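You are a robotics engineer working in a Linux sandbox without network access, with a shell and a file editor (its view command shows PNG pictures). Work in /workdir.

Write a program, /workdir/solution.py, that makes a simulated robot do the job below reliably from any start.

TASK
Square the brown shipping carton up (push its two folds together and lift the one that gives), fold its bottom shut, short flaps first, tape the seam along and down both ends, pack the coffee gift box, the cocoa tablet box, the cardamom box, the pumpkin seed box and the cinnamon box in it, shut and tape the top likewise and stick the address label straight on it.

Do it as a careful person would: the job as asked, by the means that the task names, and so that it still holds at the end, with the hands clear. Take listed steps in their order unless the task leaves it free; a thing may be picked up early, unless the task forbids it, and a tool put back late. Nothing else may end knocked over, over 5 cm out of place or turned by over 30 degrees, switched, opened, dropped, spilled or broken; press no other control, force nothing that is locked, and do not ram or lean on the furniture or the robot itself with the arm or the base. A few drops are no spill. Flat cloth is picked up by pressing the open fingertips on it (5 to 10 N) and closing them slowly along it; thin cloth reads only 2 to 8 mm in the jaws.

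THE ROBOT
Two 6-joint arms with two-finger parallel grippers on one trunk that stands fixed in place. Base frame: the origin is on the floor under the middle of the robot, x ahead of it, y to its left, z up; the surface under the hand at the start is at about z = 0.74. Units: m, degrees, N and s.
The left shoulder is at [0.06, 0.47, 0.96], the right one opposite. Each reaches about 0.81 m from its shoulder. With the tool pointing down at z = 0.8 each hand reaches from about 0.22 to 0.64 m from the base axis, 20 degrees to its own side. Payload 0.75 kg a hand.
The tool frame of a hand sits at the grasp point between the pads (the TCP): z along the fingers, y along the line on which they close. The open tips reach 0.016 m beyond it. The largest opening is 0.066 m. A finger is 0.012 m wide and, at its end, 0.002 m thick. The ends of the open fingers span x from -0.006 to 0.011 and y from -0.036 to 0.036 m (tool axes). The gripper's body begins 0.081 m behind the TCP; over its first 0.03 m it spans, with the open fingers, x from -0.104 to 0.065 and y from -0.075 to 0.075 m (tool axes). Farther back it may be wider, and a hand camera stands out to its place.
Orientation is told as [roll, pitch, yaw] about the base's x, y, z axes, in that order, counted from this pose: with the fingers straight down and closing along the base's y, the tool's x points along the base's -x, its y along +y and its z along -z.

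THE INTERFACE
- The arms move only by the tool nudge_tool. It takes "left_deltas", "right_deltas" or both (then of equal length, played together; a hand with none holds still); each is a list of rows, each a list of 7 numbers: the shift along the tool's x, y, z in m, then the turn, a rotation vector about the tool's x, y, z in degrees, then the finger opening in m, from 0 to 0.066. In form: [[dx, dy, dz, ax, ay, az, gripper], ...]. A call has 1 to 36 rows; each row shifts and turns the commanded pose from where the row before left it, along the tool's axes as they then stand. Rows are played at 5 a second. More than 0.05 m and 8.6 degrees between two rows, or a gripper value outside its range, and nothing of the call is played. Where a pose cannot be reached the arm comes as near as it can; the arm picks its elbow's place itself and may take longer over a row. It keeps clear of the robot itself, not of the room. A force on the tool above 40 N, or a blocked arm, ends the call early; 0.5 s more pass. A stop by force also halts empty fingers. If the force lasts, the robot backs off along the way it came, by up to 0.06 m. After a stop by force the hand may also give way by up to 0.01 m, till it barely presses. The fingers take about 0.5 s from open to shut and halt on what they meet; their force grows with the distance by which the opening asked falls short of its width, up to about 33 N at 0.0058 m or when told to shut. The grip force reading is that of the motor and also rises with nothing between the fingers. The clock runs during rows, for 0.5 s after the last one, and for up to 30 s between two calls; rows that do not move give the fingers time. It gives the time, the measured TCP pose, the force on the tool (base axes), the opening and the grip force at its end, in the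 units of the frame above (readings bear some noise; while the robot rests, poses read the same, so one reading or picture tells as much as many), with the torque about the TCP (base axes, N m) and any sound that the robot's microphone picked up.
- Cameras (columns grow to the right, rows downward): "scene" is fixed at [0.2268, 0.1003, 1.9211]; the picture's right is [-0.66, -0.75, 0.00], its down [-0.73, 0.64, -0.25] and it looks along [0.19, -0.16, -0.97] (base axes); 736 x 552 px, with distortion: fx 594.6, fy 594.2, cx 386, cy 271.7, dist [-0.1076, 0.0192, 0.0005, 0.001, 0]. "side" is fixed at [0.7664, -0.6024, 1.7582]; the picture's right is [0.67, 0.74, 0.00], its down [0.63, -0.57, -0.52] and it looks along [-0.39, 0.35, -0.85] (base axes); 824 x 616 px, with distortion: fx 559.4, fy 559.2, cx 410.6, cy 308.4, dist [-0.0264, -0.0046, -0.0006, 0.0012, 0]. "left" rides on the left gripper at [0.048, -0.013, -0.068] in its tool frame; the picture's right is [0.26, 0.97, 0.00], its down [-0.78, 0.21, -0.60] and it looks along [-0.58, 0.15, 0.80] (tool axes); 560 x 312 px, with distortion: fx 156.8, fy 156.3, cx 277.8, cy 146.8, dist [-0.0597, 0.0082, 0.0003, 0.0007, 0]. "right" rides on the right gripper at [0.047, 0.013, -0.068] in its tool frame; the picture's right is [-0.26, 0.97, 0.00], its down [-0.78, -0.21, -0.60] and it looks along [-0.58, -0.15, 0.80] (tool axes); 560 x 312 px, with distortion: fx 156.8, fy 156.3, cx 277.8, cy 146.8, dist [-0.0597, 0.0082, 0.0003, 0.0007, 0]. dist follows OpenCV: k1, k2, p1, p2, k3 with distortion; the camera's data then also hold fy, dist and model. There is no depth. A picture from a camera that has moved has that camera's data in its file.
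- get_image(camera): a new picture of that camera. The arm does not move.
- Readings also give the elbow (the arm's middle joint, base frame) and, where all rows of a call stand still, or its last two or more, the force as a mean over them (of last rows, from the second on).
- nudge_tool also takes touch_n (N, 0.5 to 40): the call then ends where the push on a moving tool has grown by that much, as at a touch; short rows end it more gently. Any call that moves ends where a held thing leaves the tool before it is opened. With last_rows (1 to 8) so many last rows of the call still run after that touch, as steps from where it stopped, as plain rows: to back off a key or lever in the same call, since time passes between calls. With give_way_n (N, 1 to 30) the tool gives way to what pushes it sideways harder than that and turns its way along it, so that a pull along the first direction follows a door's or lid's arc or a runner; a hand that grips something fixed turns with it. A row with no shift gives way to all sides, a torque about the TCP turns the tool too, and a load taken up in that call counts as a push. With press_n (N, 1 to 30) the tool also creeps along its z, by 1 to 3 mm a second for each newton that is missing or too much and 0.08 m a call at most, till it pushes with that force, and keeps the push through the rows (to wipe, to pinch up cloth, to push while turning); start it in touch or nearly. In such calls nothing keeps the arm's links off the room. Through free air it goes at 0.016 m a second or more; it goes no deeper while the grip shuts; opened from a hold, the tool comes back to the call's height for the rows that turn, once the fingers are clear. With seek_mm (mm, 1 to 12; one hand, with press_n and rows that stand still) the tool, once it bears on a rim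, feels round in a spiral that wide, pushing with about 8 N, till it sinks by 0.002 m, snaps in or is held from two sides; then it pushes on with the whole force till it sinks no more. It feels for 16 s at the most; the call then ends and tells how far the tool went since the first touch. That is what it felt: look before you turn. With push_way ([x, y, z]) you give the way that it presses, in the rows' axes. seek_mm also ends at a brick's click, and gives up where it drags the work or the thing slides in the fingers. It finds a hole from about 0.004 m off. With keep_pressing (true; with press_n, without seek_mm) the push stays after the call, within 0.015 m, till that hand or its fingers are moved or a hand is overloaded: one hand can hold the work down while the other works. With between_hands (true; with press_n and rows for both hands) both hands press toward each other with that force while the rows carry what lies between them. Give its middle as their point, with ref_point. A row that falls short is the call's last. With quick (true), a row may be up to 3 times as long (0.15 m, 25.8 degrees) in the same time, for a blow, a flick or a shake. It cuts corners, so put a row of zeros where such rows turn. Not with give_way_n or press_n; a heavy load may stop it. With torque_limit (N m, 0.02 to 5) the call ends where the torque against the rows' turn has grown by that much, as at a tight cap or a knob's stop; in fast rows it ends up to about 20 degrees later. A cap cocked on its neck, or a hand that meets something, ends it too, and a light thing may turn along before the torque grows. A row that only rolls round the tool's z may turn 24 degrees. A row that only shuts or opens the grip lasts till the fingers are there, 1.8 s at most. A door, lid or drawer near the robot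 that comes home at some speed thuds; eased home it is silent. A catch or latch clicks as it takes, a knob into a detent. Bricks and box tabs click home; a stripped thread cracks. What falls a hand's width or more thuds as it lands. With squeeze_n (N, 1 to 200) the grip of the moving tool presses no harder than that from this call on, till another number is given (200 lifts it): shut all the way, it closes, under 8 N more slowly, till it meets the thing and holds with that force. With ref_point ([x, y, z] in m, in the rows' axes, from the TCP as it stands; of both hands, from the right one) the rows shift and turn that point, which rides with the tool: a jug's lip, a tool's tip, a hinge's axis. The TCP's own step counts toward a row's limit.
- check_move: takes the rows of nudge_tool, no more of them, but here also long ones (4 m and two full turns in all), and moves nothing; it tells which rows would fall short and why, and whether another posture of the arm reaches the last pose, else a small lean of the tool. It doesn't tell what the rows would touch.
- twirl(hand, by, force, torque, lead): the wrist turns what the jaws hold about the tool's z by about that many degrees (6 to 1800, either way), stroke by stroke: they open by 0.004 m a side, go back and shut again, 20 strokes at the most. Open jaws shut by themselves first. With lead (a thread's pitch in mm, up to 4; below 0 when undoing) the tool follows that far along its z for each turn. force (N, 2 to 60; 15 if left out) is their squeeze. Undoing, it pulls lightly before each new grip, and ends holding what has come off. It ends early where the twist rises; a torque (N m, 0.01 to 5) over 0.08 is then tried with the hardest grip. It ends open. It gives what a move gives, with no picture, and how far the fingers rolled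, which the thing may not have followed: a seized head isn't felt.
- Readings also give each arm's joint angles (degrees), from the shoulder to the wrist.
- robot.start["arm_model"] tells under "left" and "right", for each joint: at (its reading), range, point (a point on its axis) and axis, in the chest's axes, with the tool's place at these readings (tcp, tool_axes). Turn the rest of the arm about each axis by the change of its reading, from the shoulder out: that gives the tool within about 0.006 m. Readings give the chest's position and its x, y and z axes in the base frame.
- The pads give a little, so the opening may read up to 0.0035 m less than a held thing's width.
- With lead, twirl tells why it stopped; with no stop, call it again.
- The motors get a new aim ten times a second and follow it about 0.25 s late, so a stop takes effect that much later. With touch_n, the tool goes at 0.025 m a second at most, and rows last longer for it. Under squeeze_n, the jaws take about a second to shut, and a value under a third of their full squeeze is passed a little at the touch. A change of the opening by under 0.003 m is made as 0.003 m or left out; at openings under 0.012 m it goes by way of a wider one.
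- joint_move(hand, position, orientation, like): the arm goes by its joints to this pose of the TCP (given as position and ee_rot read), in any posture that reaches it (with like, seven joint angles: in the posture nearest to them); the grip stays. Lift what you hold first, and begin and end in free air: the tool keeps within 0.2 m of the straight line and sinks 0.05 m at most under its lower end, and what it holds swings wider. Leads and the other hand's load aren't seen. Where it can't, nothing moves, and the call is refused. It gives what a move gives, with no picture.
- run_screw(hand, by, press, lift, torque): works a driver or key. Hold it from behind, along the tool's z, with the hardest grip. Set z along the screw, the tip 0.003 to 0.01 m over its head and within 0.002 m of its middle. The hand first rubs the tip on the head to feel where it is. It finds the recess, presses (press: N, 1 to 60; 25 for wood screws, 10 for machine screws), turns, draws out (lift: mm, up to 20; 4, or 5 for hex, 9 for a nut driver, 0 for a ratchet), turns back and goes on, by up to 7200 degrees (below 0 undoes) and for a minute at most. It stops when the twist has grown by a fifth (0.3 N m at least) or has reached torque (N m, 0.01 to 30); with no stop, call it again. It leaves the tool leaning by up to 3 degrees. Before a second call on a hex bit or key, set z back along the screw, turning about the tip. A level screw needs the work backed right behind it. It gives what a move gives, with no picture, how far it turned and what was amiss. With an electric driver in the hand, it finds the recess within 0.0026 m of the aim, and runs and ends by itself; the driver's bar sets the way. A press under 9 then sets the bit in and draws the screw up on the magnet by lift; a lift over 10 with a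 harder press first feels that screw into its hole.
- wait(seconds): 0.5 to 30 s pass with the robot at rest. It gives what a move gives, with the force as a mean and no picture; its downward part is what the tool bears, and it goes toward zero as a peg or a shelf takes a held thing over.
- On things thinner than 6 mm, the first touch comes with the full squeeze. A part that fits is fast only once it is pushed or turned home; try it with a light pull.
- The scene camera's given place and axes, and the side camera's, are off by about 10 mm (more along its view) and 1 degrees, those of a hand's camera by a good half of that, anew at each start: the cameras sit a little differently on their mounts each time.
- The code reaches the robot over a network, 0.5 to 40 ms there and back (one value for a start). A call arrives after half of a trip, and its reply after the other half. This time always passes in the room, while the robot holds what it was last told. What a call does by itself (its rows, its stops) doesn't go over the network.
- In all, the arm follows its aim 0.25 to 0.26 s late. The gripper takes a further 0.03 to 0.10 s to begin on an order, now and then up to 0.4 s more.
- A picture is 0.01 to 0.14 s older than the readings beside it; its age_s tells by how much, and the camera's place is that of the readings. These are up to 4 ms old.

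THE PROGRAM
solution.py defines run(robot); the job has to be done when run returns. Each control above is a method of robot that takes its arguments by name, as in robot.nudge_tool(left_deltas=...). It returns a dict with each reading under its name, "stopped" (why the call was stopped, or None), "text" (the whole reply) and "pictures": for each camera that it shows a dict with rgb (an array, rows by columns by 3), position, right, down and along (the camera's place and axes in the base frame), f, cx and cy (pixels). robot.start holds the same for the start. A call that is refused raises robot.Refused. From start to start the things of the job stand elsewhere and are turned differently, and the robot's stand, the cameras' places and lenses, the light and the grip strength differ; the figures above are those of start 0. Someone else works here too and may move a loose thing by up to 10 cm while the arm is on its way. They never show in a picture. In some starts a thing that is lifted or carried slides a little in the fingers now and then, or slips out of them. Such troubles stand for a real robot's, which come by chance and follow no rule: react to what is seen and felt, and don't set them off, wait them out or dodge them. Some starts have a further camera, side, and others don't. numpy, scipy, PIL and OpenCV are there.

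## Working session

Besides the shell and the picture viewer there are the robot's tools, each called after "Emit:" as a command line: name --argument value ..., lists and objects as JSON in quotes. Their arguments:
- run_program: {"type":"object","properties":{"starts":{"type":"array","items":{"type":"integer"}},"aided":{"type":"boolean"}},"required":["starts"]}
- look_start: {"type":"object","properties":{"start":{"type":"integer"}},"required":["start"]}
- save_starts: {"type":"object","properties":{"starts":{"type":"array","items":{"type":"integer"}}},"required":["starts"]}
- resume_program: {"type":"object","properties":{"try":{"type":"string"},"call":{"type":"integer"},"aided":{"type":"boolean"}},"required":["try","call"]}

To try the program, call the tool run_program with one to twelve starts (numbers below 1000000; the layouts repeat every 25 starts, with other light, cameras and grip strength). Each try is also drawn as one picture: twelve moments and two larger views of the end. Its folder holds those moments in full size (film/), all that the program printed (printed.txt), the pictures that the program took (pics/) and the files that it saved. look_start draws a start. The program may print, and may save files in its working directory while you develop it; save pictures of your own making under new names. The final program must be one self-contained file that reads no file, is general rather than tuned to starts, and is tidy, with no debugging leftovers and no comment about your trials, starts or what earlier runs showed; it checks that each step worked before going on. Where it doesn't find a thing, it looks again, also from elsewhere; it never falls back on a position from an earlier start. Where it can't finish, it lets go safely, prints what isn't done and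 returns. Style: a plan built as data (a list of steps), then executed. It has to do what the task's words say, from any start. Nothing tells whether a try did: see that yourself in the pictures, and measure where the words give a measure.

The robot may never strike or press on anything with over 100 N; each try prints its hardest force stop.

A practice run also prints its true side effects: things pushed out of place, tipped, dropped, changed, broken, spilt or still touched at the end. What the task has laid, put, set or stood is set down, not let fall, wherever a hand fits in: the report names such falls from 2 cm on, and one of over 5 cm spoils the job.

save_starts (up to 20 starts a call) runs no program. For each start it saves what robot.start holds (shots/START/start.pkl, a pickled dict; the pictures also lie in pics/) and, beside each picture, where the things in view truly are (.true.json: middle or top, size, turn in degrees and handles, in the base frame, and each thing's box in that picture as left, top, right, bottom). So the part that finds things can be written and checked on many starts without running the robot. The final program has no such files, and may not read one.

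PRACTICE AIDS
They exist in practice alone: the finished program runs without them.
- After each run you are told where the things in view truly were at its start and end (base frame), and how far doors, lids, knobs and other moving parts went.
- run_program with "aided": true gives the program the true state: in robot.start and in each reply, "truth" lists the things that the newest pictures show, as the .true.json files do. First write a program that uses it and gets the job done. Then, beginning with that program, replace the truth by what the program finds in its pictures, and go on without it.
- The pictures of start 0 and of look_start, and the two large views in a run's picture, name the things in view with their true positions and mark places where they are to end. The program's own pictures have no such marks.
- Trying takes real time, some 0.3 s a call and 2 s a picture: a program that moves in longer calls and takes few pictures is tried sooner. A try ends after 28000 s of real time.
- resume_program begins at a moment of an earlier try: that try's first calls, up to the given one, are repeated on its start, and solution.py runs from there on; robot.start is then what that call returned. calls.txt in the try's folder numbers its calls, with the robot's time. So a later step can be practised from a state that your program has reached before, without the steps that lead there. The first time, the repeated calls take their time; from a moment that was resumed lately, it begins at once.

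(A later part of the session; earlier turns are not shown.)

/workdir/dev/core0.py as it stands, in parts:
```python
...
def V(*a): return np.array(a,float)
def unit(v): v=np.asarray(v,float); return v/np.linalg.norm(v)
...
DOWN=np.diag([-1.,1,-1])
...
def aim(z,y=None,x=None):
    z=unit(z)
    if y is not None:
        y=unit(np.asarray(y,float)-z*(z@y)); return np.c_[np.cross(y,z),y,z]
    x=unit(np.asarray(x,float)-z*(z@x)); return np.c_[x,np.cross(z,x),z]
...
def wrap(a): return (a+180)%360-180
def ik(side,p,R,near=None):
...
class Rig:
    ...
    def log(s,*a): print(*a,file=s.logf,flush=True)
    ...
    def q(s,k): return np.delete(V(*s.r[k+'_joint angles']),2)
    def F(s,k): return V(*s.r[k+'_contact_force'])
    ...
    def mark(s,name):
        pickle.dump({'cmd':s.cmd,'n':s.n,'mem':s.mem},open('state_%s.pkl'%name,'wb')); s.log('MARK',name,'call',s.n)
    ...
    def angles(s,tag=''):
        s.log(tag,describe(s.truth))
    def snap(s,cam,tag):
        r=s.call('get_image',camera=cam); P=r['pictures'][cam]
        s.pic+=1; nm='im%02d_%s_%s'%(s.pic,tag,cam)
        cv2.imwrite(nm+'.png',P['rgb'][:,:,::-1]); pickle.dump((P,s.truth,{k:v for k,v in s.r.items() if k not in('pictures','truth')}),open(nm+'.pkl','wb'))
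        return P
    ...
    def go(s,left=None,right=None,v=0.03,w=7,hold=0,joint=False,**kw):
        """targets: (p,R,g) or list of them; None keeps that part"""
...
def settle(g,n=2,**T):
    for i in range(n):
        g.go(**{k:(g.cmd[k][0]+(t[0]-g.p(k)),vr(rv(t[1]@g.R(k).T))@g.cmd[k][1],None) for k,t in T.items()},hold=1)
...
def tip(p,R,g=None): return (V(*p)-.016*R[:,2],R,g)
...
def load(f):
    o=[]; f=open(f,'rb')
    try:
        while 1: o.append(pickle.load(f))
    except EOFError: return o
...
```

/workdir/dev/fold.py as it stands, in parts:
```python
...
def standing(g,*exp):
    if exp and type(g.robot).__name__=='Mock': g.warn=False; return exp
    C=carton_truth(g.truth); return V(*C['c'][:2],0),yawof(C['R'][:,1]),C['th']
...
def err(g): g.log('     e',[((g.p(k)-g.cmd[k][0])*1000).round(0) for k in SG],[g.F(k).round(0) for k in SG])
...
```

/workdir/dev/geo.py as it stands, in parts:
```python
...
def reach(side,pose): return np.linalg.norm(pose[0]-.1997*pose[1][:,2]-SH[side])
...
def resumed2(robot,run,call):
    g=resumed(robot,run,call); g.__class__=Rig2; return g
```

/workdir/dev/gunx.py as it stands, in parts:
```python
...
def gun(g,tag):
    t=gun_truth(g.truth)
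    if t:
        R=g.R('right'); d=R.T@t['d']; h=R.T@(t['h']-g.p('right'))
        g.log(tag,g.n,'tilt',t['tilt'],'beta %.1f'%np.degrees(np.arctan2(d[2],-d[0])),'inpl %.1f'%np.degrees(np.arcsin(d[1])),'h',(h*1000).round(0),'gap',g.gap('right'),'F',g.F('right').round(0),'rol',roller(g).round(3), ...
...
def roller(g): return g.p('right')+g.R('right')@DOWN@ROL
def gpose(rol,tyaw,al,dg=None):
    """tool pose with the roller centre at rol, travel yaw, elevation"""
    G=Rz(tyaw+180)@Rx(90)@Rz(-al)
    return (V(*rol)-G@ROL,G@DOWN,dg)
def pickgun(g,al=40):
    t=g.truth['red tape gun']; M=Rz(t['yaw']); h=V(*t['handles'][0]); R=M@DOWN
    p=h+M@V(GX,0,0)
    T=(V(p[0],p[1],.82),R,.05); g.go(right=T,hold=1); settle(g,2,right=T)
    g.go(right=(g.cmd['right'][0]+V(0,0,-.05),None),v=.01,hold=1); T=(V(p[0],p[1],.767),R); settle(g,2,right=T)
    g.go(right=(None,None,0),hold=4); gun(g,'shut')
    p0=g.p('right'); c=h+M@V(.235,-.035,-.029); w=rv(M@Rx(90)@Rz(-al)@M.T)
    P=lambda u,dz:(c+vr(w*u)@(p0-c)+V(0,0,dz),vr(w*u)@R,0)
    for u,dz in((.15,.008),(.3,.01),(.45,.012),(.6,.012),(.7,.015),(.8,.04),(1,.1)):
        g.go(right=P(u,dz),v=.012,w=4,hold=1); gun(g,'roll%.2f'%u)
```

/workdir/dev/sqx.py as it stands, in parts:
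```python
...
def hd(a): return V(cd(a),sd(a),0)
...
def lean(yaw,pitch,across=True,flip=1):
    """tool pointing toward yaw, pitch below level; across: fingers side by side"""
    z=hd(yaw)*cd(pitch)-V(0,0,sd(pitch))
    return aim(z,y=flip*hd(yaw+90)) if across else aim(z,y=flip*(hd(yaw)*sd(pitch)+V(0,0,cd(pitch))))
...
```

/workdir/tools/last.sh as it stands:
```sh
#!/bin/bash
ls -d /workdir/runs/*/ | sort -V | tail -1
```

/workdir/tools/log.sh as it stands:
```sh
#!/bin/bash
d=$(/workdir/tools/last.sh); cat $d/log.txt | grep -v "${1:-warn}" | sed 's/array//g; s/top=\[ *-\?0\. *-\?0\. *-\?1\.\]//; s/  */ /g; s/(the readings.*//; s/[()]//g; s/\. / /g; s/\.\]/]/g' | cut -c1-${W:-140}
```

Emit:
resume_program --try "040_start0" --call 108 --aided true

```text
start 0: the program ran to its end; ended at 196 s after 22 calls; force stops 0; side effects: enc carton back bottom is still touched; enc carton front bottom is still touched; picture: runs/041_start0/film.png
truly, at the start (base frame, m): coffee gift box middle [0.403, 0.417, 0.76], turned -174.0 degrees; brown shipping carton inside top [0.425, -0.035, 0.828], turned -90.0 degrees; cocoa tablet box middle [0.345, 0.258, 0.758], turned -48.0 degrees; cardamom box middle [0.481, 0.371, 0.755], turned 174.0 degrees; pumpkin seed box middle [0.378, -0.599, 0.756], turned -132.0 degrees; cinnamon box middle [0.569, -0.592, 0.754], turned 11.0 degrees; address label middle [0.58, 0.21, 0.815], turned -90.0 degrees; brown shipping carton back bottom flap middle [0.376, -0.205, 0.752], turned to 0.0 degrees (shut 90.0, open 0.0); brown shipping carton left bottom flap middle [0.38, 0.0, 0.749], turned to 0.0 degrees (shut 90.0, open 0.0); brown shipping carton right bottom flap middle [0.38, -0.24, 0.745],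 turned to -0.0 degrees (shut 90.0, open 0.0); brown shipping carton back wall middle [0.47, -0.205, 0.752], turned to 178.0 degrees (shut 90.0, open 0.0); brown shipping carton right wall middle [0.47, -0.24, 0.745], turned to 2.0 degrees (shut 90.0, open 0.0); brown shipping carton front bottom flap middle [0.376, -0.035, 0.742], turned to 0.0 degrees (shut 90.0, open 0.0); brown shipping carton left wall middle [0.47, 0.0, 0.749], turned to 2.0 degrees (shut 90.0, open 0.0); brown shipping carton back top flap middle [0.564, -0.205, 0.752], turned to 0.0 degrees (shut 90.0, open 0.0); brown shipping carton right top flap middle [0.56, -0.24, 0.745], turned to -0.0 degrees (shut 90.0, open 0.0)
truly, at the end (base frame, m): brown shipping carton middle [0.369, -0.119, 0.876], turned -41.0 degrees; coffee gift box middle [0.403, 0.417, 0.76], turned -174.0 degrees; brown shipping carton inside top [0.426, -0.054, 0.921], turned -41.0 degrees; cocoa tablet box middle [0.345, 0.258, 0.758], turned -48.0 degrees; cardamom box middle [0.481, 0.371, 0.755], turned 174.0 degrees; pumpkin seed box middle [0.378, -0.599, 0.756], turned -132.0 degrees; cinnamon box middle [0.569, -0.592, 0.754], turned 11.0 degrees; address label middle [0.58, 0.21, 0.815], turned -90.0 degrees; brown shipping carton back bottom flap middle [0.46, -0.024, 0.936], turned to 77.6 degrees (shut 90.0, open 0.0); brown shipping carton front bottom flap middle [0.397, -0.086, 0.93], turned to 86.4 degrees (shut 90.0, open 0.0); brown shipping carton right bottom flap middle [0.488, -0.107, 0.92], turned to 94.2 degrees (shut 90.0, open 0.0); brown shipping carton left bottom flap middle [0.368, -0.005, 0.921], turned to 93.5 degrees (shut 90.0, open 0.0); brown shipping carton back wall middle [0.488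, 0.007, 0.876], turned to 92.1 degrees (shut 90.0, open 0.0); brown shipping carton right wall middle [0.52, -0.136, 0.876], turned to 87.9 degrees (shut 90.0, open 0.0); brown shipping carton left wall middle [0.337, 0.025, 0.876], turned to 87.9 degrees (shut 90.0, open 0.0); brown shipping carton front top flap middle [0.369, -0.118, 0.783], turned to 1.5 degrees (shut 90.0, open 0.0)
truly, parts that move: brown shipping carton back bottom flap turns from 90 (shut) to 0 (open) degrees: 0 at the start, -2.7 to 77.6 on the way, 77.6 at the end; brown shipping carton left bottom flap turns from 90 (shut) to 0 (open) degrees: 0 at the start, 0 to 172 on the way, 93.5 at the end; brown shipping carton right bottom flap turns from 90 (shut) to 0 (open) degrees: -0 at the start, -0 to 172 on the way, 94.2 at the end; brown shipping carton back wall turns from 90 (shut) to 0 (open) degrees: 178 at the start, 91.2 to 178 on the way, 92.1 at the end; brown shipping carton right wall turns from 90 (shut) to 0 (open) degrees: 2 at the start, 2 to 88.8 on the way, 87.9 at the end; brown shipping carton front bottom flap turns from 90 (shut) to 0 (open) degrees: 0 at the start, -1.4 to 86.4 on the way, 86.4 at the end; brown shipping carton left wall turns from 90 (shut) to 0 (open) degrees: 2 at the start, 2 to 88.8 on the way, 87.9 at the end; brown shipping carton back top flap turns from 90 (shut) to 0 (open) degrees: 0 at the start, -1.2 to 5 on the way, -1.2 at the end
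```

```bash
cd /workdir; tools/log.sh; ls runs/041_start0
```

```text
s th=87.7 c=[ 0.409 -0.016 0.876] long=[-0.06 1 -0 ] bb=-3 fb=-1 lb=104 rb=104 rt=1
DRY [[ 33., 31., 52., 24., 79., -54], [ 51., 14., 73., 7., 86., -43]]
 113 l p [0.492 0.059 0.996] e [ 2 -0 6] er [-0.5 -0.3 0.5] F [ 7 -4 8] gap 0.0024 q [ 36 36 54 24 71 -54]
 113 r p [ 0.33 -0.091 0.996] e [1 0 6] er [ 0.4 -0.8 0.4] F [ 3 4 12] gap 0.0024 q [ 52 16 82 6 74 -44]
turned th=87.7 c=[ 0.427 -0.051 0.876] long=[-0.75 0.66 -0 ] bb=-0 fb=2 lb=94 rb=94 bt=1
MARK turned call 117
DRY [[ 35., 29., 57., 30., 61., -21], [ 49., -9., 107., 0., 46., -0]]
MARK pre call 120
L0 th=87.7 c=[ 0.426 -0.052 0.876] long=[-0.76 0.65 -0 ] bb=0 fb=1 lb=94 rb=94 bt=1
 e [[ 0., 2., -0], [-2., -3., 1]] [[-8., 8., -1], [-6., -7., -2]]
L15 th=87.7 c=[ 0.428 -0.053 0.876] long=[-0.75 0.66 -0 ] bb=6 fb=11 lb=94 rb=94 bt=2
 e [[10., 8., -4], [-3., -4., 1]] [[4., 4., 1], [-10., -12., -2]]
L30 th=87.7 c=[ 0.429 -0.053 0.876] long=[-0.75 0.66 -0 ] bb=14 fb=25 lb=94 rb=94 bt=0
 e [[17., 13., -2], [-2., -4., 2]] [[14., -1., 6], [-11., -13., -1]]
L45 th=87.7 c=[ 0.426 -0.057 0.876] long=[-0.75 0.66 0 ] bb=24 fb=44 lb=94 rb=94 bt=-1
 e [[20., 13., 4], [-2., -4., 0]] [[12., 1., 7], [-11., -13., -1]]
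L60 th=87.7 c=[ 0.425 -0.059 0.876] long=[-0.75 0.66 -0 ] bb=39 fb=58 lb=94 rb=94 bt=-1
 e [[18., 11., 10], [-2., -4., 4]] [[9., 2., 7], [-11., -14., -1]]
L75 th=87.7 c=[ 0.425 -0.059 0.876] long=[-0.75 0.66 0 ] bb=55 fb=70 lb=94 rb=94 ft=4
 e [[15., 9., 16], [-1., -3., 5]] [[6., 3., 9], [-12., -14., 0]]
L90 th=87.7 c=[ 0.427 -0.057 0.876] long=[-0.75 0.66 0 ] bb=68 fb=79 lb=94 rb=94 ft=3
 e [[18., 10., 21], [ 0., -2., 12]] [[ 6., 7., 10], [-12., -15., 3]]
L100 th=87.9 c=[ 0.428 -0.056 0.876] long=[-0.75 0.66 0 ] bb=78 fb=86 lb=94 rb=94 ft=2
 e [[19., 10., 25], [ 3., -0., 15]] [[ 6., 10., 11], [-4., -6., 8]]
MARK long call 130
DRY gap 0.002031922347918757
calls.txt
data.pkl
film
film.png
im01_a_side.pkl
im01_a_side.png
im02_a30_side.pkl
im02_a30_side.png
im03_a100_side.pkl
im03_a100_side.png
log.txt
pics
printed.txt
solution.py
state_long.pkl
state_pre.pkl
state_turned.pkl
```

View /workdir/runs/041_start0/film.png

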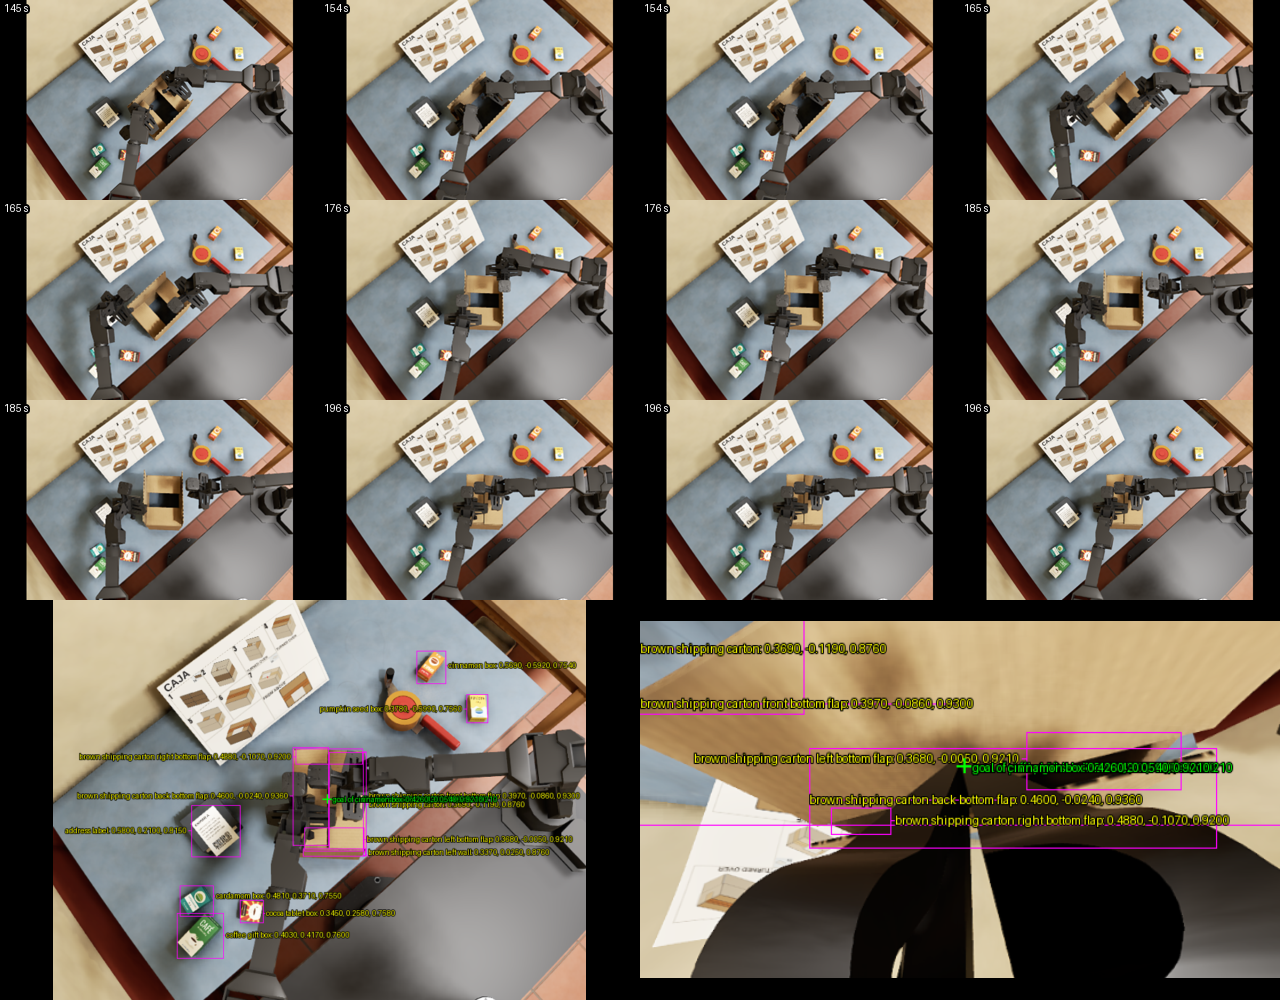

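```bash
cd /workdir; cat >> dev/fold.py <<'E'
def seamhold(c,psi,z,al,gap=.066,side=0,back=38,out=0,flip=1):
    """left fingertips across the seam"""
    t=hd(psi); n=hd(psi-90); zz=unit(-Z-np.tan(np.radians(back))*t-np.tan(np.radians(out))*n)
    return tip(c+al*t+side*n+z*Z,aim(zz,y=flip*n),gap)
E
cat > solution.py <<'E'
import sys; sys.path.insert(0,'/workdir/dev')
from fold import *
from gunx import *
def run(robot):
    g=resumed2(robot,'041_start0',130); g.snap('side','a'); g.angles('s')
    c,psi,th=standing(g); t=hd(psi); n=hd(psi-90)
    g.go(right=tip(c-.045*n-.035*t+.912*Z,lean(psi-90,60),0),left=seamhold(c,psi,.912,.02,0,.02,out=14),v=.006,hold=1); g.angles('slide'); err(g)
    g.go(left=seamhold(c,psi,.922,.04,.05,.0,out=14),v=.006,hold=3); g.angles('open'); err(g)
    g.go(left=seamhold(c,psi,.912,.05,.05,-.004,out=0),v=.006,hold=1); g.angles('level'); err(g)
    g.go(right=tip(c-.09*n-.05*t+1.03*Z,lean(psi-90,60),0),v=.015,hold=1); g.angles('free'); err(g); g.mark('held'); g.snap('side','held')
    g.go(right=(V(.40,-.42,.98),DOWN,.05),joint=True); g.snap('side','b')
    pickgun(g,40); g.go(right=(g.cmd['right'][0]+.08*Z,None)); g.mark('gun')
    T=gpose(c-.19*t+.90*Z,psi,90); g.log('DRY',ik('right',*T[:2]).round(0),g.q('right'))
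    g.go(right=T,joint=True,v=.015,w=5,hold=1); settle(g,1,right=T); gun(g,'pre'); g.mark('pre'); g.snap('side','pre'); g.snap('right','pre'); g.snap('left','pre')
E
python tools/dry.py
```

```text
   warn 132 l finger-bb:-2@0 finger-lb:3@8
   warn 132 r finger-fb:2@8
   warn 133 l finger-fb:-2@0 finger-bb:-2@0 finger-lb:1@0
   warn 134 l finger-fb:-1@2 finger-bb:-2@2
[(12, 'run'), (15, 'pickgun')] KeyError('red tape gun')
```

```bash
cd /workdir; python - <<'E'
import sys,glob,pickle; sys.path.insert(0,'dev')
from core0 import *
for f in sorted(glob.glob('runs/04*/im*.pkl'))[:8]:
    P,T,r=pickle.load(open(f,'rb')); print(f,T.get('red tape gun'))
for f in sorted(glob.glob('runs/01[5-9]*/im*.pkl'))[:3]:
    P,T,r=pickle.load(open(f,'rb')); print(f,T.get('red tape gun'))
E
grep -n "red tape" -r runs/019_start0/solution.py; head -30 runs/019_start0/solution.py
```

```text
runs/040_start0/im01_a_side.pkl None
runs/040_start0/im02_deep_side.pkl None
runs/040_start0/im03_a30_side.pkl None
runs/040_start0/im04_a97_side.pkl None
runs/041_start0/im01_a_side.pkl None
runs/041_start0/im02_a30_side.pkl None
runs/041_start0/im03_a100_side.pkl None
runs/015_start8/im01_a_side.pkl None
runs/015_start8/im02_e_side.pkl None
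runs/016_start0/im01_a_side.pkl {'name': 'red tape gun', 'centre': [0.479, -0.428, 0.769], 'size': [0.307, 0.125, 0.058], 'yaw': 5.0, 'tilt': 0, 'foot_top_z': [0.74, 0.798], 'handles': [[0.387, -0.453, 0.769]]}
import sys; sys.path.insert(0,'/workdir/dev')
from gunx import *
def run(robot):
    g=Rig(robot)
    g.go(left=(V(.3,.35,1.0),DOWN),right=(V(.40,-.45,.92),DOWN),joint=True); g.snap('side','a')
    pickgun(g); g.snap('side','up'); g.snap('right','up'); g.show('up',['right'])
    for al in (0,-20,40,90,40):
        g.go(right=gpose(V(.58,-.25,.9 if al>20 else .97),180,al),hold=2); gun(g,'al%d'%al)
    RL=aim([.3,-1,-.9],x=[0,0,-1])
    g.go(left=tip(V(.47,-.06,.82),RL,.066),joint=True)
    g.go(left=tip(V(.47,-.06,.77),RL)); g.go(left=tip(V(.47,-.06,.735),RL),v=.005,hold=1); g.show('hold',['left'])
    g.go(right=gpose(V(.58,-.23,.80),180,40),hold=2); gun(g,'over'); g.mark('over')
    g.snap('left','over'); g.snap('side','over')
```

```bash
cd /workdir; sed -i "s/    t=g.truth\['red tape gun'\]; M=Rz/    t=g.truth.get('red tape gun',{'yaw':5.,'handles':[[.387,-.453,.769]]}); M=Rz/" dev/gunx.py; N=30 python tools/dry.py | tail -12
```

```text
   warn 132 l finger-bb:-2@0 finger-lb:3@8
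   warn 132 r finger-fb:2@8
   warn 133 l finger-fb:-2@0 finger-bb:-2@0 finger-lb:1@0
   warn 134 l finger-fb:-1@2 finger-bb:-2@2
DRY [ 17.  19.  99. 127.  41.  45.] [-26.8901  37.8457  69.8414  79.2952 120.2199  19.4147]
dry ok/workdir/tools/dry.py:25: UserWarning: Gimbal lock detected. Setting third angle to zero since it is not possible to uniquely determine all angles.
  p,R=s.c[k]; s.c[k]=[p+R@V(*d[:3]),R@vr(d[3:6])]; s.out()
/workdir/tools/dry.py:26: UserWarning: Gimbal lock detected. Setting third angle to zero since it is not possible to uniquely determine all angles.
  return s.out()
/workdir/tools/dry.py:31: UserWarning: Gimbal lock detected. Setting third angle to zero since it is not possible to uniquely determine all angles.
  def get_image(s,camera): return s.out(pictures={camera:{'rgb':np.zeros((4,4,3),np.uint8)}})
```

Emit:
resume_program --try "041_start0" --call 130 --aided true

```text
start 0: the program ran to its end; ended at 237 s after 28 calls; force stops 0; side effects: enc carton back bottom is still touched; enc carton front bottom is still touched; enc gun is still touched; picture: runs/042_start0/film.png
truly, at the start (base frame, m): coffee gift box middle [0.403, 0.417, 0.76], turned -174.0 degrees; brown shipping carton inside top [0.425, -0.035, 0.828], turned -90.0 degrees; cocoa tablet box middle [0.345, 0.258, 0.758], turned -48.0 degrees; cardamom box middle [0.481, 0.371, 0.755], turned 174.0 degrees; pumpkin seed box middle [0.378, -0.599, 0.756], turned -132.0 degrees; cinnamon box middle [0.569, -0.592, 0.754], turned 11.0 degrees; address label middle [0.58, 0.21, 0.815], turned -90.0 degrees; brown shipping carton back bottom flap middle [0.376, -0.205, 0.752], turned to 0.0 degrees (shut 90.0, open 0.0); brown shipping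 carton left bottom flap middle [0.38, 0.0, 0.749], turned to 0.0 degrees (shut 90.0, open 0.0); brown shipping carton right bottom flap middle [0.38, -0.24, 0.745], turned to -0.0 degrees (shut 90.0, open 0.0); brown shipping carton back wall middle [0.47, -0.205, 0.752], turned to 178.0 degrees (shut 90.0, open 0.0); brown shipping carton right wall middle [0.47, -0.24, 0.745], turned to 2.0 degrees (shut 90.0, open 0.0); brown shipping carton front bottom flap middle [0.376, -0.035, 0.742], turned to 0.0 degrees (shut 90.0, open 0.0); brown shipping carton left wall middle [0.47, 0.0, 0.749], turned to 2.0 degrees (shut 90.0, open 0.0); brown shipping carton back top flap middle [0.564, -0.205, 0.752], turned to 0.0 degrees (shut 90.0, open 0.0); brown shipping carton right top flap middle [0.56, -0.24, 0.745], turned to -0.0 degrees (shut 90.0, open 0.0)
truly, at the end (base frame, m): brown shipping carton middle [0.363, -0.132, 0.876], turned -42.0 degrees; coffee gift box middle [0.403, 0.417, 0.76], turned -174.0 degrees; brown shipping carton inside top [0.421, -0.068, 0.921], turned -42.0 degrees; cocoa tablet box middle [0.345, 0.258, 0.758], turned -48.0 degrees; cardamom box middle [0.481, 0.371, 0.755], turned 174.0 degrees; pumpkin seed box middle [0.378, -0.599, 0.756], turned -132.0 degrees; cinnamon box middle [0.569, -0.592, 0.754], turned 11.0 degrees; address label middle [0.58, 0.21, 0.815], turned -90.0 degrees; brown shipping carton left bottom flap middle [0.361, -0.014, 0.92], turned to 93.5 degrees (shut 90.0, open 0.0); brown shipping carton back bottom flap middle [0.447, -0.033, 0.927], turned to 89.3 degrees (shut 90.0, open 0.0); red tape gun middle [0.604, -0.208, 1.031], turned 128.0 degrees; brown shipping carton front bottom flap middle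 [0.392, -0.1, 0.926], turned to 90.5 degrees (shut 90.0, open 0.0); brown shipping carton left wall middle [0.329, 0.014, 0.876], turned to 90.9 degrees (shut 90.0, open 0.0); brown shipping carton back wall middle [0.476, 0.0, 0.876], turned to 89.1 degrees (shut 90.0, open 0.0); brown shipping carton right bottom flap middle [0.478, -0.119, 0.918], turned to 96.2 degrees (shut 90.0, open 0.0); brown shipping carton left top flap middle [0.328, 0.015, 0.786], turned to -1.2 degrees (shut 90.0, open 0.0)
truly, parts that move: brown shipping carton back bottom flap turns from 90 (shut) to 0 (open) degrees: 0 at the start, -2.6 to 90.5 on the way, 89.3 at the end; brown shipping carton left bottom flap turns from 90 (shut) to 0 (open) degrees: 0 at the start, 0 to 104 on the way, 93.5 at the end; brown shipping carton right bottom flap turns from 90 (shut) to 0 (open) degrees: -0 at the start, -0 to 104.5 on the way, 96.2 at the end; brown shipping carton back wall turns from 90 (shut) to 0 (open) degrees: 178 at the start, 89.1 to 178 on the way, 89.1 at the end; brown shipping carton right wall turns from 90 (shut) to 0 (open) degrees: 2 at the start, 2 to 90.9 on the way, 90.9 at the end; brown shipping carton front bottom flap turns from 90 (shut) to 0 (open) degrees: 0 at the start, -1.4 to 90.6 on the way, 90.5 at the end; brown shipping carton left wall turns from 90 (shut) to 0 (open) degrees: 2 at the start, 2 to 90.9 on the way, 90.9 at the end; brown shipping carton back top flap turns from 90 (shut) to 0 (open) degrees: 0 at the start, -4.1 to 5 on the way, -3.8 at the end
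```

```bash
cd /workdir; W=170 tools/log.sh; cd runs/042_start0; python ../../tools/mont.py 2>&1 | head -3; cat ../../tools/mont.py ../../tools/crop.py; ls im*png
```

```text
s th=87.9 c=[ 0.428 -0.056 0.876] long=[-0.75 0.66 0 ] bb=78 fb=86 lb=94 rb=94 ft=2
slide th=90.4 c=[ 0.42 -0.068 0.876] long=[-0.75 0.66 0 ] bb=90 fb=90 lb=95 rb=95 ft=10
 e [[11., -3., 22], [-5., 16., 22]] [[ 12., -13., 13], [ 1., 14., 16]]
open th=90.7 c=[ 0.423 -0.064 0.876] long=[-0.75 0.66 -0 ] bb=90 fb=90 lb=95 rb=95 ft=7
 e [[11., -2., 15], [-2., 13., 23]] [[ 12., -10., 10], [ 1., 10., 16]]
level th=90.9 c=[ 0.423 -0.064 0.876] long=[-0.75 0.66 0 ] bb=89 fb=91 lb=94 rb=96 ft=7
 e [[11., -2., 22], [-2., 12., 23]] [[ 9., -6., 11], [-0., 8., 16]]
free th=90.9 c=[ 0.419 -0.068 0.876] long=[-0.75 0.66 -0 ] bb=89 fb=90 lb=94 rb=96 lt=-1
 e [[ 6., -5., 21], [ -1., -0., -13]] [[ 4., -5., 12], [-2., 1., -6]]
MARK held call 135
shut 145 tilt 0 beta -0.0 inpl 9.7 h [45 1 -3] gap 0.0217 F [1 0 5] rol [ 0.618 -0.459 0.766] e [0 3 4]
roll0.15 146 tilt 13 beta -1.8 inpl 8.9 h [45 2 -1] gap 0.0217 F [-6 1 -6] rol [ 0.612 -0.465 0.763] e [-8 1 -8]
roll0.30 147 tilt 28 beta 1.5 inpl 8.1 h [45 4 -4] gap 0.0217 F [-11 2 -2] rol [ 0.618 -0.471 0.775] e [-5 2 -1]
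roll0.45 148 tilt 42 beta 1.9 inpl 8.1 h [45 4 -4] gap 0.0217 F [-11 3 -2] rol [ 0.621 -0.478 0.774] e [-4 1 -2]
roll0.60 149 tilt 56 beta 2.2 inpl 7.8 h [45 4 -5] gap 0.0217 F [-12 4 -1] rol [ 0.622 -0.482 0.771] e [-4 1 -2]
roll0.70 150 tilt 64 beta 1.7 inpl 7.8 h [45 5 -5] gap 0.0217 F [-12 5 -1] rol [ 0.622 -0.485 0.769] e [-4 2 -3]
roll0.80 151 tilt 74 beta 1.6 inpl 7.6 h [45 5 -4] gap 0.0217 F [-12 6 -1] rol [ 0.621 -0.489 0.788] e [-4 1 -5]
roll1.00 152 tilt 91 beta 1.8 inpl 7.9 h [45 4 -4] gap 0.0217 F [-13 8 -2] rol [ 0.619 -0.494 0.84 ] e [-4 -0 -5]
MARK gun call 153
DRY [ 17 19 99 127 41 45] [-27.1 40.3 71.2 78.7 120 19.5]
pre 155 tilt 91 beta 1.6 inpl 7.8 h [46 2 -1] gap 0.0217 F [ 3 -0 -10] rol [ 0.568 -0.182 0.894] e [ 4 -1 -32]
MARK pre call 155
Traceback (most recent call last):
  File "/workdir/runs/042_start0/../../tools/mont.py", line 11, in <module>
    out=sys.argv[1]; cols=int(sys.argv[2]); sc=float(sys.argv[3])
import sys, cv2, numpy as np
def mont(ims, cols, scale=1.0):
    ims=[cv2.resize(i,None,fx=scale,fy=scale,interpolation=cv2.INTER_AREA if scale<1 else cv2.INTER_CUBIC) for i in ims]
    h=max(i.shape[0] for i in ims); w=max(i.shape[1] for i in ims)
    rows=(len(ims)+cols-1)//cols
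    o=np.zeros((rows*h,cols*w,3),np.uint8)
    for k,i in enumerate(ims):
        o[k//cols*h:k//cols*h+i.shape[0],k%cols*w:k%cols*w+i.shape[1]]=i
    return o
if __name__=='__main__':
    out=sys.argv[1]; cols=int(sys.argv[2]); sc=float(sys.argv[3])
    cv2.imwrite(out,mont([cv2.imread(f) for f in sys.argv[4:]],cols,sc))
import sys,cv2
from mont import mont
# crop.py cols scale x0 y0 x1 y1 files
cols=int(sys.argv[1]); sc=float(sys.argv[2]); x0,y0,x1,y1=map(int,sys.argv[3:7])
ims=[]
for f in sys.argv[7:]:
    i=cv2.imread(f)
    i=i[y0:y1,x0:x1].copy() if i.shape[0]>400 else cv2.resize(i,(x1-x0,int(312*(x1-x0)/560)),interpolation=cv2.INTER_AREA)
    cv2.putText(i,f.split('/')[-1][2:-4],(2,12),0,.4,(0,255,255)); ims.append(i)
cv2.imwrite('/workdir/tmp/m.png',mont(ims,cols,sc))
im01_a_side.png
im02_held_side.png
im03_b_side.png
im04_pre_side.png
im05_pre_right.png
im06_pre_left.png
```

```bash
cd /workdir/runs/042_start0; python ../../tools/mont.py /workdir/tmp/m.png 2 1 im04_pre_side.png im05_pre_right.png; python - <<'E'
import cv2,numpy as np
a=cv2.imread('im04_pre_side.png')[100:520,200:650]; b=cv2.imread('im05_pre_right.png'); c=cv2.imread('im06_pre_left.png')
a=cv2.resize(a,None,fx=624/420,fy=624/420,interpolation=cv2.INTER_CUBIC)
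cv2.imwrite('/workdir/tmp/m.png',np.hstack([a,np.vstack([b,c])]))
E
```

```text
(no output)
```

View /workdir/tmp/m.png

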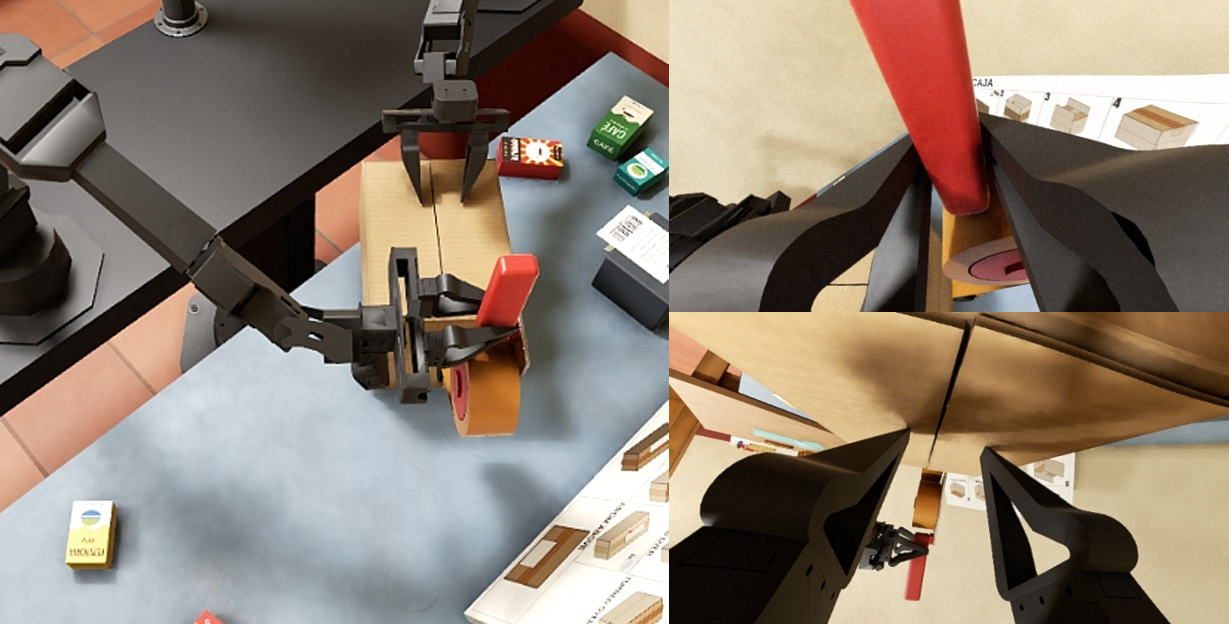

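```bash
cd /workdir; cat > solution.py <<'E'
import sys; sys.path.insert(0,'/workdir/dev')
from fold import *
from gunx import *
def run(robot):
    g=resumed2(robot,'042_start0',155); g.warn=False; g.snap('side','a'); g.angles('s')
    c,psi,th=standing(g); t=hd(psi); n=hd(psi-90)
    def rel(tag):
        r=roller(g)-c; g.log(tag,g.n,'rol t,n,z',(V(r@t,r@n,r[2])*1000).round(0),'F',V(g.F('right')@t,g.F('right')@n,g.F('right')[2]).round(0)); gun(g,'      '); g.angles('      ')
    T=gpose(c-.15*t+.875*Z,psi,90); g.go(right=(T[0]+.02*Z,T[1]),v=.01,hold=1); settle(g,2,right=T); rel('near')
    b=g.cmd['right'][0]-T[0]
    def mv(a,z,al,dz=0,**k):
        T=gpose(c+a*t+z*Z,psi,al); g.go(right=(T[0]+b+dz*Z,T[1]),v=.005,w=3,hold=1,**k)
    mv(-.13,.875,90); rel('touch'); mv(-.115,.875,90); rel('press'); g.snap('side','press'); g.mark('press')
    mv(-.115,.90,90,.012); rel('up'); mv(-.115,.925,90,.012); rel('up'); g.snap('side','up')
    mv(-.105,.935,85,.012); rel('corner'); mv(-.09,.925,80,0); rel('top'); g.mark('top')
    mv(-.05,.915,80,0); rel('top'); mv(-.01,.915,80,0); rel('top'); g.snap('side','mid'); g.snap('scene','mid'); g.snap('left','mid'); g.snap('right','mid'); g.mark('mid')
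    for k,v in g.truth.items():
        if 'tape' in k: g.log(v)
E
N=30 python tools/dry.py 2>/dev/null| tail -3
```

```text
[(16, 'run'), (12, 'mv'), (126, 'go')] RuntimeError('unreach right [ 0.4275 -0.0734  1.1021] [ 46.3722   4.3747 116.1776 175.7057  30.6229  -6.3028]')
```

Emit:
resume_program --try "042_start0" --call 155 --aided true

```text
start 0: the program crashed; ended at 255 s after 13 calls; force stops 0; side effects: enc carton back bottom is still touched; enc carton front bottom is still touched; enc gun is still touched; picture: runs/043_start0/film.png
truly, at the start (base frame, m): coffee gift box middle [0.403, 0.417, 0.76], turned -174.0 degrees; brown shipping carton inside top [0.425, -0.035, 0.828], turned -90.0 degrees; cocoa tablet box middle [0.345, 0.258, 0.758], turned -48.0 degrees; cardamom box middle [0.481, 0.371, 0.755], turned 174.0 degrees; pumpkin seed box middle [0.378, -0.599, 0.756], turned -132.0 degrees; cinnamon box middle [0.569, -0.592, 0.754], turned 11.0 degrees; address label middle [0.58, 0.21, 0.815], turned -90.0 degrees; brown shipping carton back bottom flap middle [0.376, -0.205, 0.752], turned to 0.0 degrees (shut 90.0, open 0.0); brown shipping carton left bottom flap middle [0.38, 0.0, 0.749], turned to 0.0 degrees (shut 90.0, open 0.0); brown shipping carton right bottom flap middle [0.38, -0.24, 0.745], turned to -0.0 degrees (shut 90.0, open 0.0); brown shipping carton back wall middle [0.47, -0.205, 0.752], turned to 178.0 degrees (shut 90.0, open 0.0); brown shipping carton right wall middle [0.47, -0.24, 0.745], turned to 2.0 degrees (shut 90.0, open 0.0); brown shipping carton front bottom flap middle [0.376, -0.035, 0.742], turned to 0.0 degrees (shut 90.0, open 0.0); brown shipping carton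 left wall middle [0.47, 0.0, 0.749], turned to 2.0 degrees (shut 90.0, open 0.0); brown shipping carton back top flap middle [0.564, -0.205, 0.752], turned to 0.0 degrees (shut 90.0, open 0.0); brown shipping carton right top flap middle [0.56, -0.24, 0.745], turned to -0.0 degrees (shut 90.0, open 0.0)
truly, at the end (base frame, m): brown shipping carton middle [0.363, -0.132, 0.876], turned -42.0 degrees; coffee gift box middle [0.403, 0.417, 0.76], turned -174.0 degrees; brown shipping carton inside top [0.42, -0.067, 0.921], turned -42.0 degrees; cocoa tablet box middle [0.345, 0.258, 0.758], turned -48.0 degrees; cardamom box middle [0.481, 0.371, 0.755], turned 174.0 degrees; pumpkin seed box middle [0.378, -0.599, 0.756], turned -132.0 degrees; cinnamon box middle [0.569, -0.592, 0.754], turned 11.0 degrees; address label middle [0.58, 0.21, 0.815], turned -90.0 degrees; brown shipping carton left bottom flap middle [0.361, -0.013, 0.92], turned to 93.5 degrees (shut 90.0, open 0.0); brown shipping carton back bottom flap middle [0.447, -0.033, 0.927], turned to 89.4 degrees (shut 90.0, open 0.0); brown shipping carton front bottom flap middle [0.392, -0.1, 0.926], turned to 90.5 degrees (shut 90.0, open 0.0); red tape gun middle [0.473, -0.113, 1.088], turned -16.0 degrees; brown shipping carton left wall middle [0.328, 0.015, 0.876], turned to 90.9 degrees (shut 90.0, open 0.0); brown shipping carton back wall middle [0.476, 0.0, 0.876], turned to 89.1 degrees (shut 90.0, open 0.0); brown shipping carton right bottom flap middle [0.478, -0.119, 0.918], turned to 96.2 degrees (shut 90.0, open 0.0); brown shipping carton left top flap middle [0.328, 0.016, 0.786], turned to -1.1 degrees (shut 90.0, open 0.0)
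truly, parts that move: brown shipping carton back bottom flap turns from 90 (shut) to 0 (open) degrees: 0 at the start, 0 to 90.5 on the way, 89.4 at the end; brown shipping carton left bottom flap turns from 90 (shut) to 0 (open) degrees: 0 at the start, 0 to 95.1 on the way, 93.5 at the end; brown shipping carton right bottom flap turns from 90 (shut) to 0 (open) degrees: -0 at the start, -0 to 96.2 on the way, 96.2 at the end; brown shipping carton back wall turns from 90 (shut) to 0 (open) degrees: 178 at the start, 89.1 to 178 on the way, 89.1 at the end; brown shipping carton right wall turns from 90 (shut) to 0 (open) degrees: 2 at the start, 2 to 90.9 on the way, 90.9 at the end; brown shipping carton front bottom flap turns from 90 (shut) to 0 (open) degrees: 0 at the start, 0 to 90.6 on the way, 90.5 at the end; brown shipping carton left wall turns from 90 (shut) to 0 (open) degrees: 2 at the start, 2 to 90.9 on the way, 90.9 at the end; brown shipping carton back top flap turns from 90 (shut) to 0 (open) degrees: 0 at the start, 0 to 0 on the way, 0 at the end
Traceback (most recent call last):
  File "solution.py", line 16, in run
    mv(-.05,.915,80,0); rel('top'); mv(-.01,.915,80,0); rel('top'); g.snap('side','mid'); g.snap('scene','mid'); g.snap('left','mid'); g.snap('right','mid'); g.mark('mid')
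                                    ~~^^^^^^^^^^^^^^^^
  File "solution.py", line 12, in mv
    T=gpose(c+a*t+z*Z,psi,al); g.go(right=(T[0]+b+dz*Z,T[1]),v=.005,w=3,hold=1,**k)
                               ~~~~^^^^^^^^^^^^^^^^^^^^^^^^^^^^^^^^^^^^^^^^^^^^^^^^
  File "/workdir/dev/core0.py", line 126, in go
    if not ok(q,0): raise RuntimeError('unreach %s %s %s'%(k,paths[k][-1][0],q))
                    ^^^^^^^^^^^^^^^^^^^^^^^^^^^^^^^^^^^^^^^^^^^^^^^^^^^^^^^^^^^^
RuntimeError: unreach right [ 0.4257 -0.0756  1.1239] [ 46.3423   1.8905 114.6408 175.0559  26.6167  -5.5777]
```

```bash
cd /workdir; W=170 tools/log.sh; cd runs/043_start0; python - <<'E'
import cv2,numpy as np,glob
f=sorted(glob.glob('im*side.png'))[1:]+[sorted(glob.glob('film/*'))[-1]]; print(f)
o=[cv2.resize(cv2.imread(x)[170:420,380:620],None,fx=1.8,fy=1.8,interpolation=cv2.INTER_CUBIC) for x in f[:2]]
cv2.imwrite('/workdir/tmp/m.png',np.hstack(o))
E
ls film
```

```text
s th=90.9 c=[ 0.42 -0.066 0.876] long=[-0.75 0.66 0 ] bb=89 fb=90 lb=94 rb=96 lt=-1
near 159 rol t,n,z [-150 -0 875] F [-6 11 -6]
 159 tilt 92 beta 1.7 inpl 8.2 h [46 2 -1] gap 0.0217 F [11 4 -6] rol [ 0.532 -0.166 0.875] e [ 6 -1 -21]
 th=90.9 c=[ 0.42 -0.066 0.876] long=[-0.75 0.66 0 ] bb=89 fb=90 lb=94 rb=96 lt=-1
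touch 160 rol t,n,z [-142 -9 877] F [-11 11 -8]
 160 tilt 91 beta 3.0 inpl 9.9 h [47 1 -2] gap 0.0217 F [16 1 -8] rol [ 0.521 -0.167 0.877] e [ 9 -7 -20]
 th=90.9 c=[ 0.42 -0.066 0.876] long=[-0.75 0.66 0 ] bb=89 fb=90 lb=94 rb=96 lt=-1
press 161 rol t,n,z [-129 -9 878] F [-11 12 -7]
 161 tilt 91 beta 3.4 inpl 13.6 h [45 -1 -2] gap 0.0227 F [16 2 -7] rol [ 0.511 -0.159 0.878] e [ 10 -8 -18]
 th=90.9 c=[ 0.42 -0.066 0.876] long=[-0.75 0.66 0 ] bb=89 fb=90 lb=94 rb=96 lt=-1
MARK press call 162
SND 163 heard: rip
up 163 rol t,n,z [-128 -14 904] F [ -5 -0 -12]
 163 tilt 91 beta 4.8 inpl 13.8 h [45 -2 -3] gap 0.0227 F [ 4 -4 -12] rol [ 0.507 -0.162 0.904] e [ 8 -8 -29]
 th=90.9 c=[ 0.42 -0.066 0.876] long=[-0.75 0.66 0 ] bb=89 fb=90 lb=94 rb=96 lt=-1
SND 164 heard: rip
up 164 rol t,n,z [-128 -13 929] F [ -4 -0 -12]
 164 tilt 91 beta 4.8 inpl 14.0 h [44 -2 -3] gap 0.0227 F [ 3 -3 -12] rol [ 0.507 -0.161 0.929] e [ 9 -7 -29]
 th=90.9 c=[ 0.419 -0.066 0.876] long=[-0.75 0.66 -0 ] bb=89 fb=90 lb=94 rb=96 lt=-1
SND 166 heard: rip
corner 166 rol t,n,z [-100 -7 948] F [-3 7 -8]
 166 tilt 91 beta 3.7 inpl 7.6 h [44 2 -2] gap 0.0217 F [ 7 3 -8] rol [ 0.49 -0.138 0.948] e [ 6 0 -22]
 th=90.9 c=[ 0.419 -0.066 0.876] long=[-0.75 0.66 0 ] bb=89 fb=90 lb=94 rb=96 lt=-1
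SND 167 heard: rip
top 167 rol t,n,z [-90 -2 947] F [-4 8 4]
 167 tilt 94 beta 4.1 inpl 7.3 h [44 3 -3] gap 0.0217 F [8 4 4] rol [ 0.486 -0.128 0.947] e [ 5 -3 0]
 th=90.9 c=[ 0.42 -0.066 0.876] long=[-0.75 0.66 -0 ] bb=89 fb=90 lb=94 rb=96 lt=-1
MARK top call 167
SND 168 heard: rip, rip
top 168 rol t,n,z [-51 1 946] F [-2 9 7]
 168 tilt 94 beta 2.9 inpl 7.8 h [45 4 -2] gap 0.0217 F [8 5 7] rol [ 0.458 -0.1 0.946] e [ 4 -3 9]
 th=90.9 c=[ 0.42 -0.066 0.876] long=[-0.75 0.66 -0 ] bb=89 fb=90 lb=94 rb=96 lt=-1
['im02_press_side.png', 'im03_up_side.png', 'film/11_255s.png']
00_196s.png
01_196s.png
02_207s.png
03_207s.png
04_218s.png
05_218s.png
06_236s.png
07_236s.png
08_250s.png
09_250s.png
10_255s.png
11_255s.png
```

View /workdir/runs/043_start0/film.png

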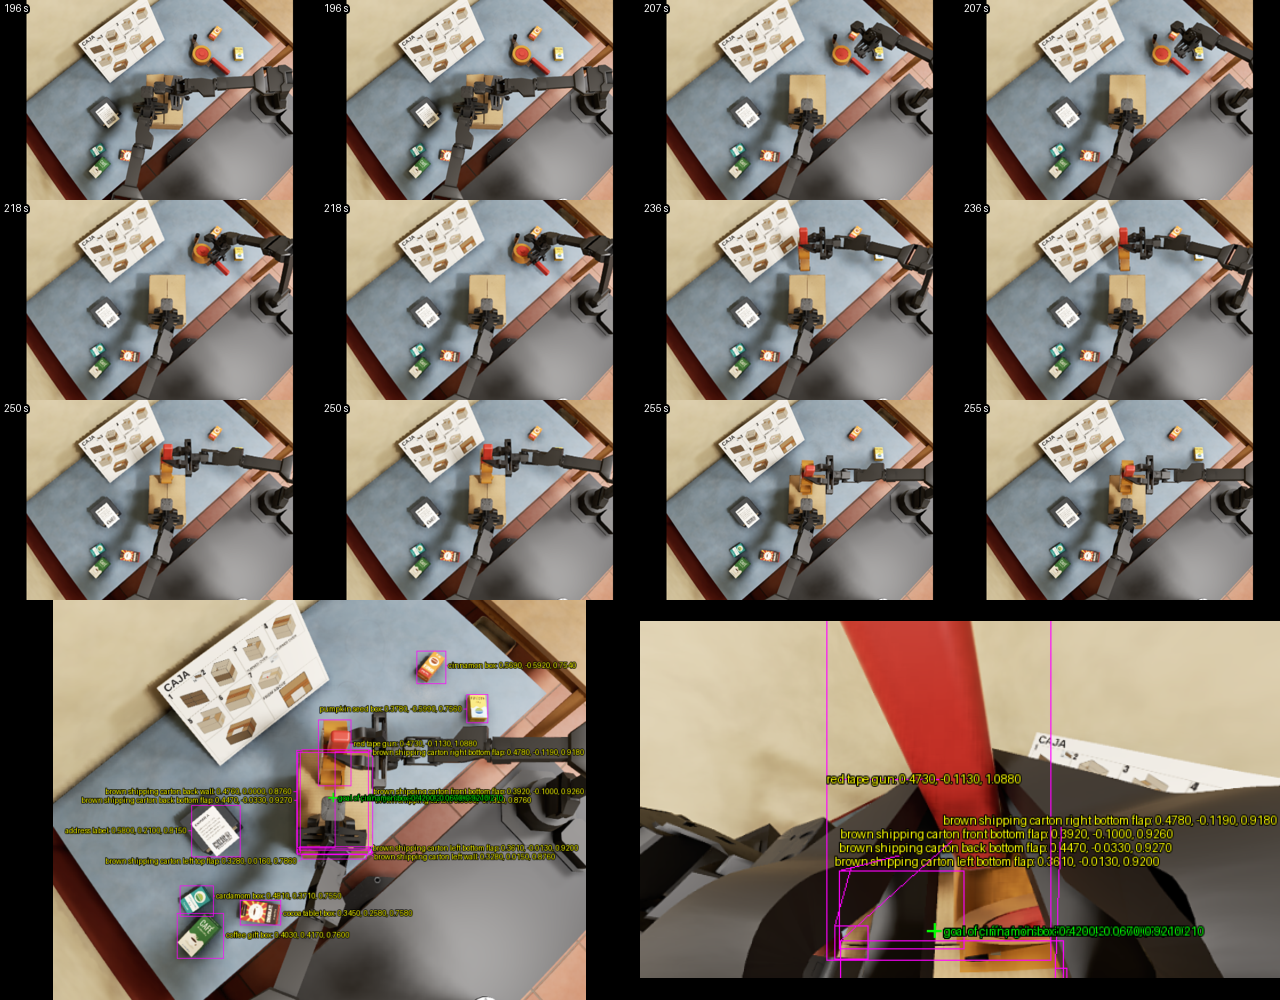

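```bash
cd /workdir; cat > tmp/k.py <<'E'
import sys; sys.path.insert(0,'/workdir/dev')
from fold import *
def gp(rol,ty,al,beta,flip=0):
    G=Rz(ty+180)@Rx(90)@Rz(-al)
    return (rol-G@V(.185,-.028,0),G@Ry(-beta)@DOWN@Rz(flip))
def path(top):
    return [(-.135,top-.05,90),(-.135,top,90),(-.11,top+.014,80),(-.05,top+.014,70),(0,top+.014,60),(.06,top+.014,45),(.12,top+.014,45),(.135,top,45),(.135,top-.05,45),(.135,top-.05,75)]
def run(c,ty,beta,top,alt,flip=0,pr=0):
    q=None; Q=[]; Rr=[]
    P=np.array(path(top)); P=np.vstack([np.linspace(a,b,4,endpoint=False) for a,b in zip(P,P[1:])]+[P[-1:]])
    for a,z,al in P:
        p,R=gp(c+a*hd(ty)+z*Z,ty,al,beta,flip)
        n=ik('right',p,R,q)
        if n is None: return None
        if q is None and alt: n=V(*n[:3],wrap(n[3]+180),-n[4],wrap(n[5]+180))
        if q is not None:
            m=V(*n[:3],wrap(n[3]+180),-n[4],wrap(n[5]+180))
            n=min((q+wrap(x-q) for x in(n,m)),key=lambda x:np.abs(x-q).sum())
        q=n; Q.append(q); Rr.append(reach('right',(p,R)))
    Q=np.array(Q)
    if pr: print(Q[::4].round(0))
    return min((Q-LO).min(),(HI-Q).min()),np.abs(Q[:,4]).min(),max(Rr),min(Rr)
if __name__=='__main__':
  print('test',run(V(.42,-.066,0),138,0,.929,1,0,1))
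  for ty in (120,140,150,160,170,180):
    for beta in (-20,0,20,40):
      for alt in (0,1):
        r=[run(V(x,y,0),ty,beta,top,alt) for x in(.42,.45) for y in(-.1,0.0) for top in(.929,.847)]
        if all(r):
            r=np.array(r)
            if r[:,0].min()>-5: print(ty,beta,alt,'margin %.0f q5 %.0f reach %.3f %.3f'%(r[:,0].min(),r[:,1].min(),r[:,2].max(),r[:,3].min()))
E
python tmp/k.py
```

```text
[[  23.   14.  111.  -39.  -42. -149.]
 [  23.    9.  107.  -47.  -36. -139.]
 [  31.    5.  110.  -36.  -29. -158.]
 [  46.    2.  114.   -4.  -26. -196.]
 [  60.    4.  113.   24.  -30. -232.]
 [  75.   12.  107.   46.  -39. -264.]
 [  82.   17.  100.   57.  -43. -273.]
 [  84.   20.   98.   57.  -45. -273.]
 [  84.   25.  101.   51.  -49. -264.]
 [  73.   14.  111.   39.  -42. -226.]]
test (np.float64(-98.21078404434161), np.float64(25.945340356714432), np.float64(0.43906831217690084), np.float64(0.37917600469970164))
160 -20 0 margin 6 q5 54 reach 0.542 0.284
170 -20 0 margin 3 q5 59 reach 0.584 0.257
170 0 0 margin 0 q5 34 reach 0.591 0.231
```

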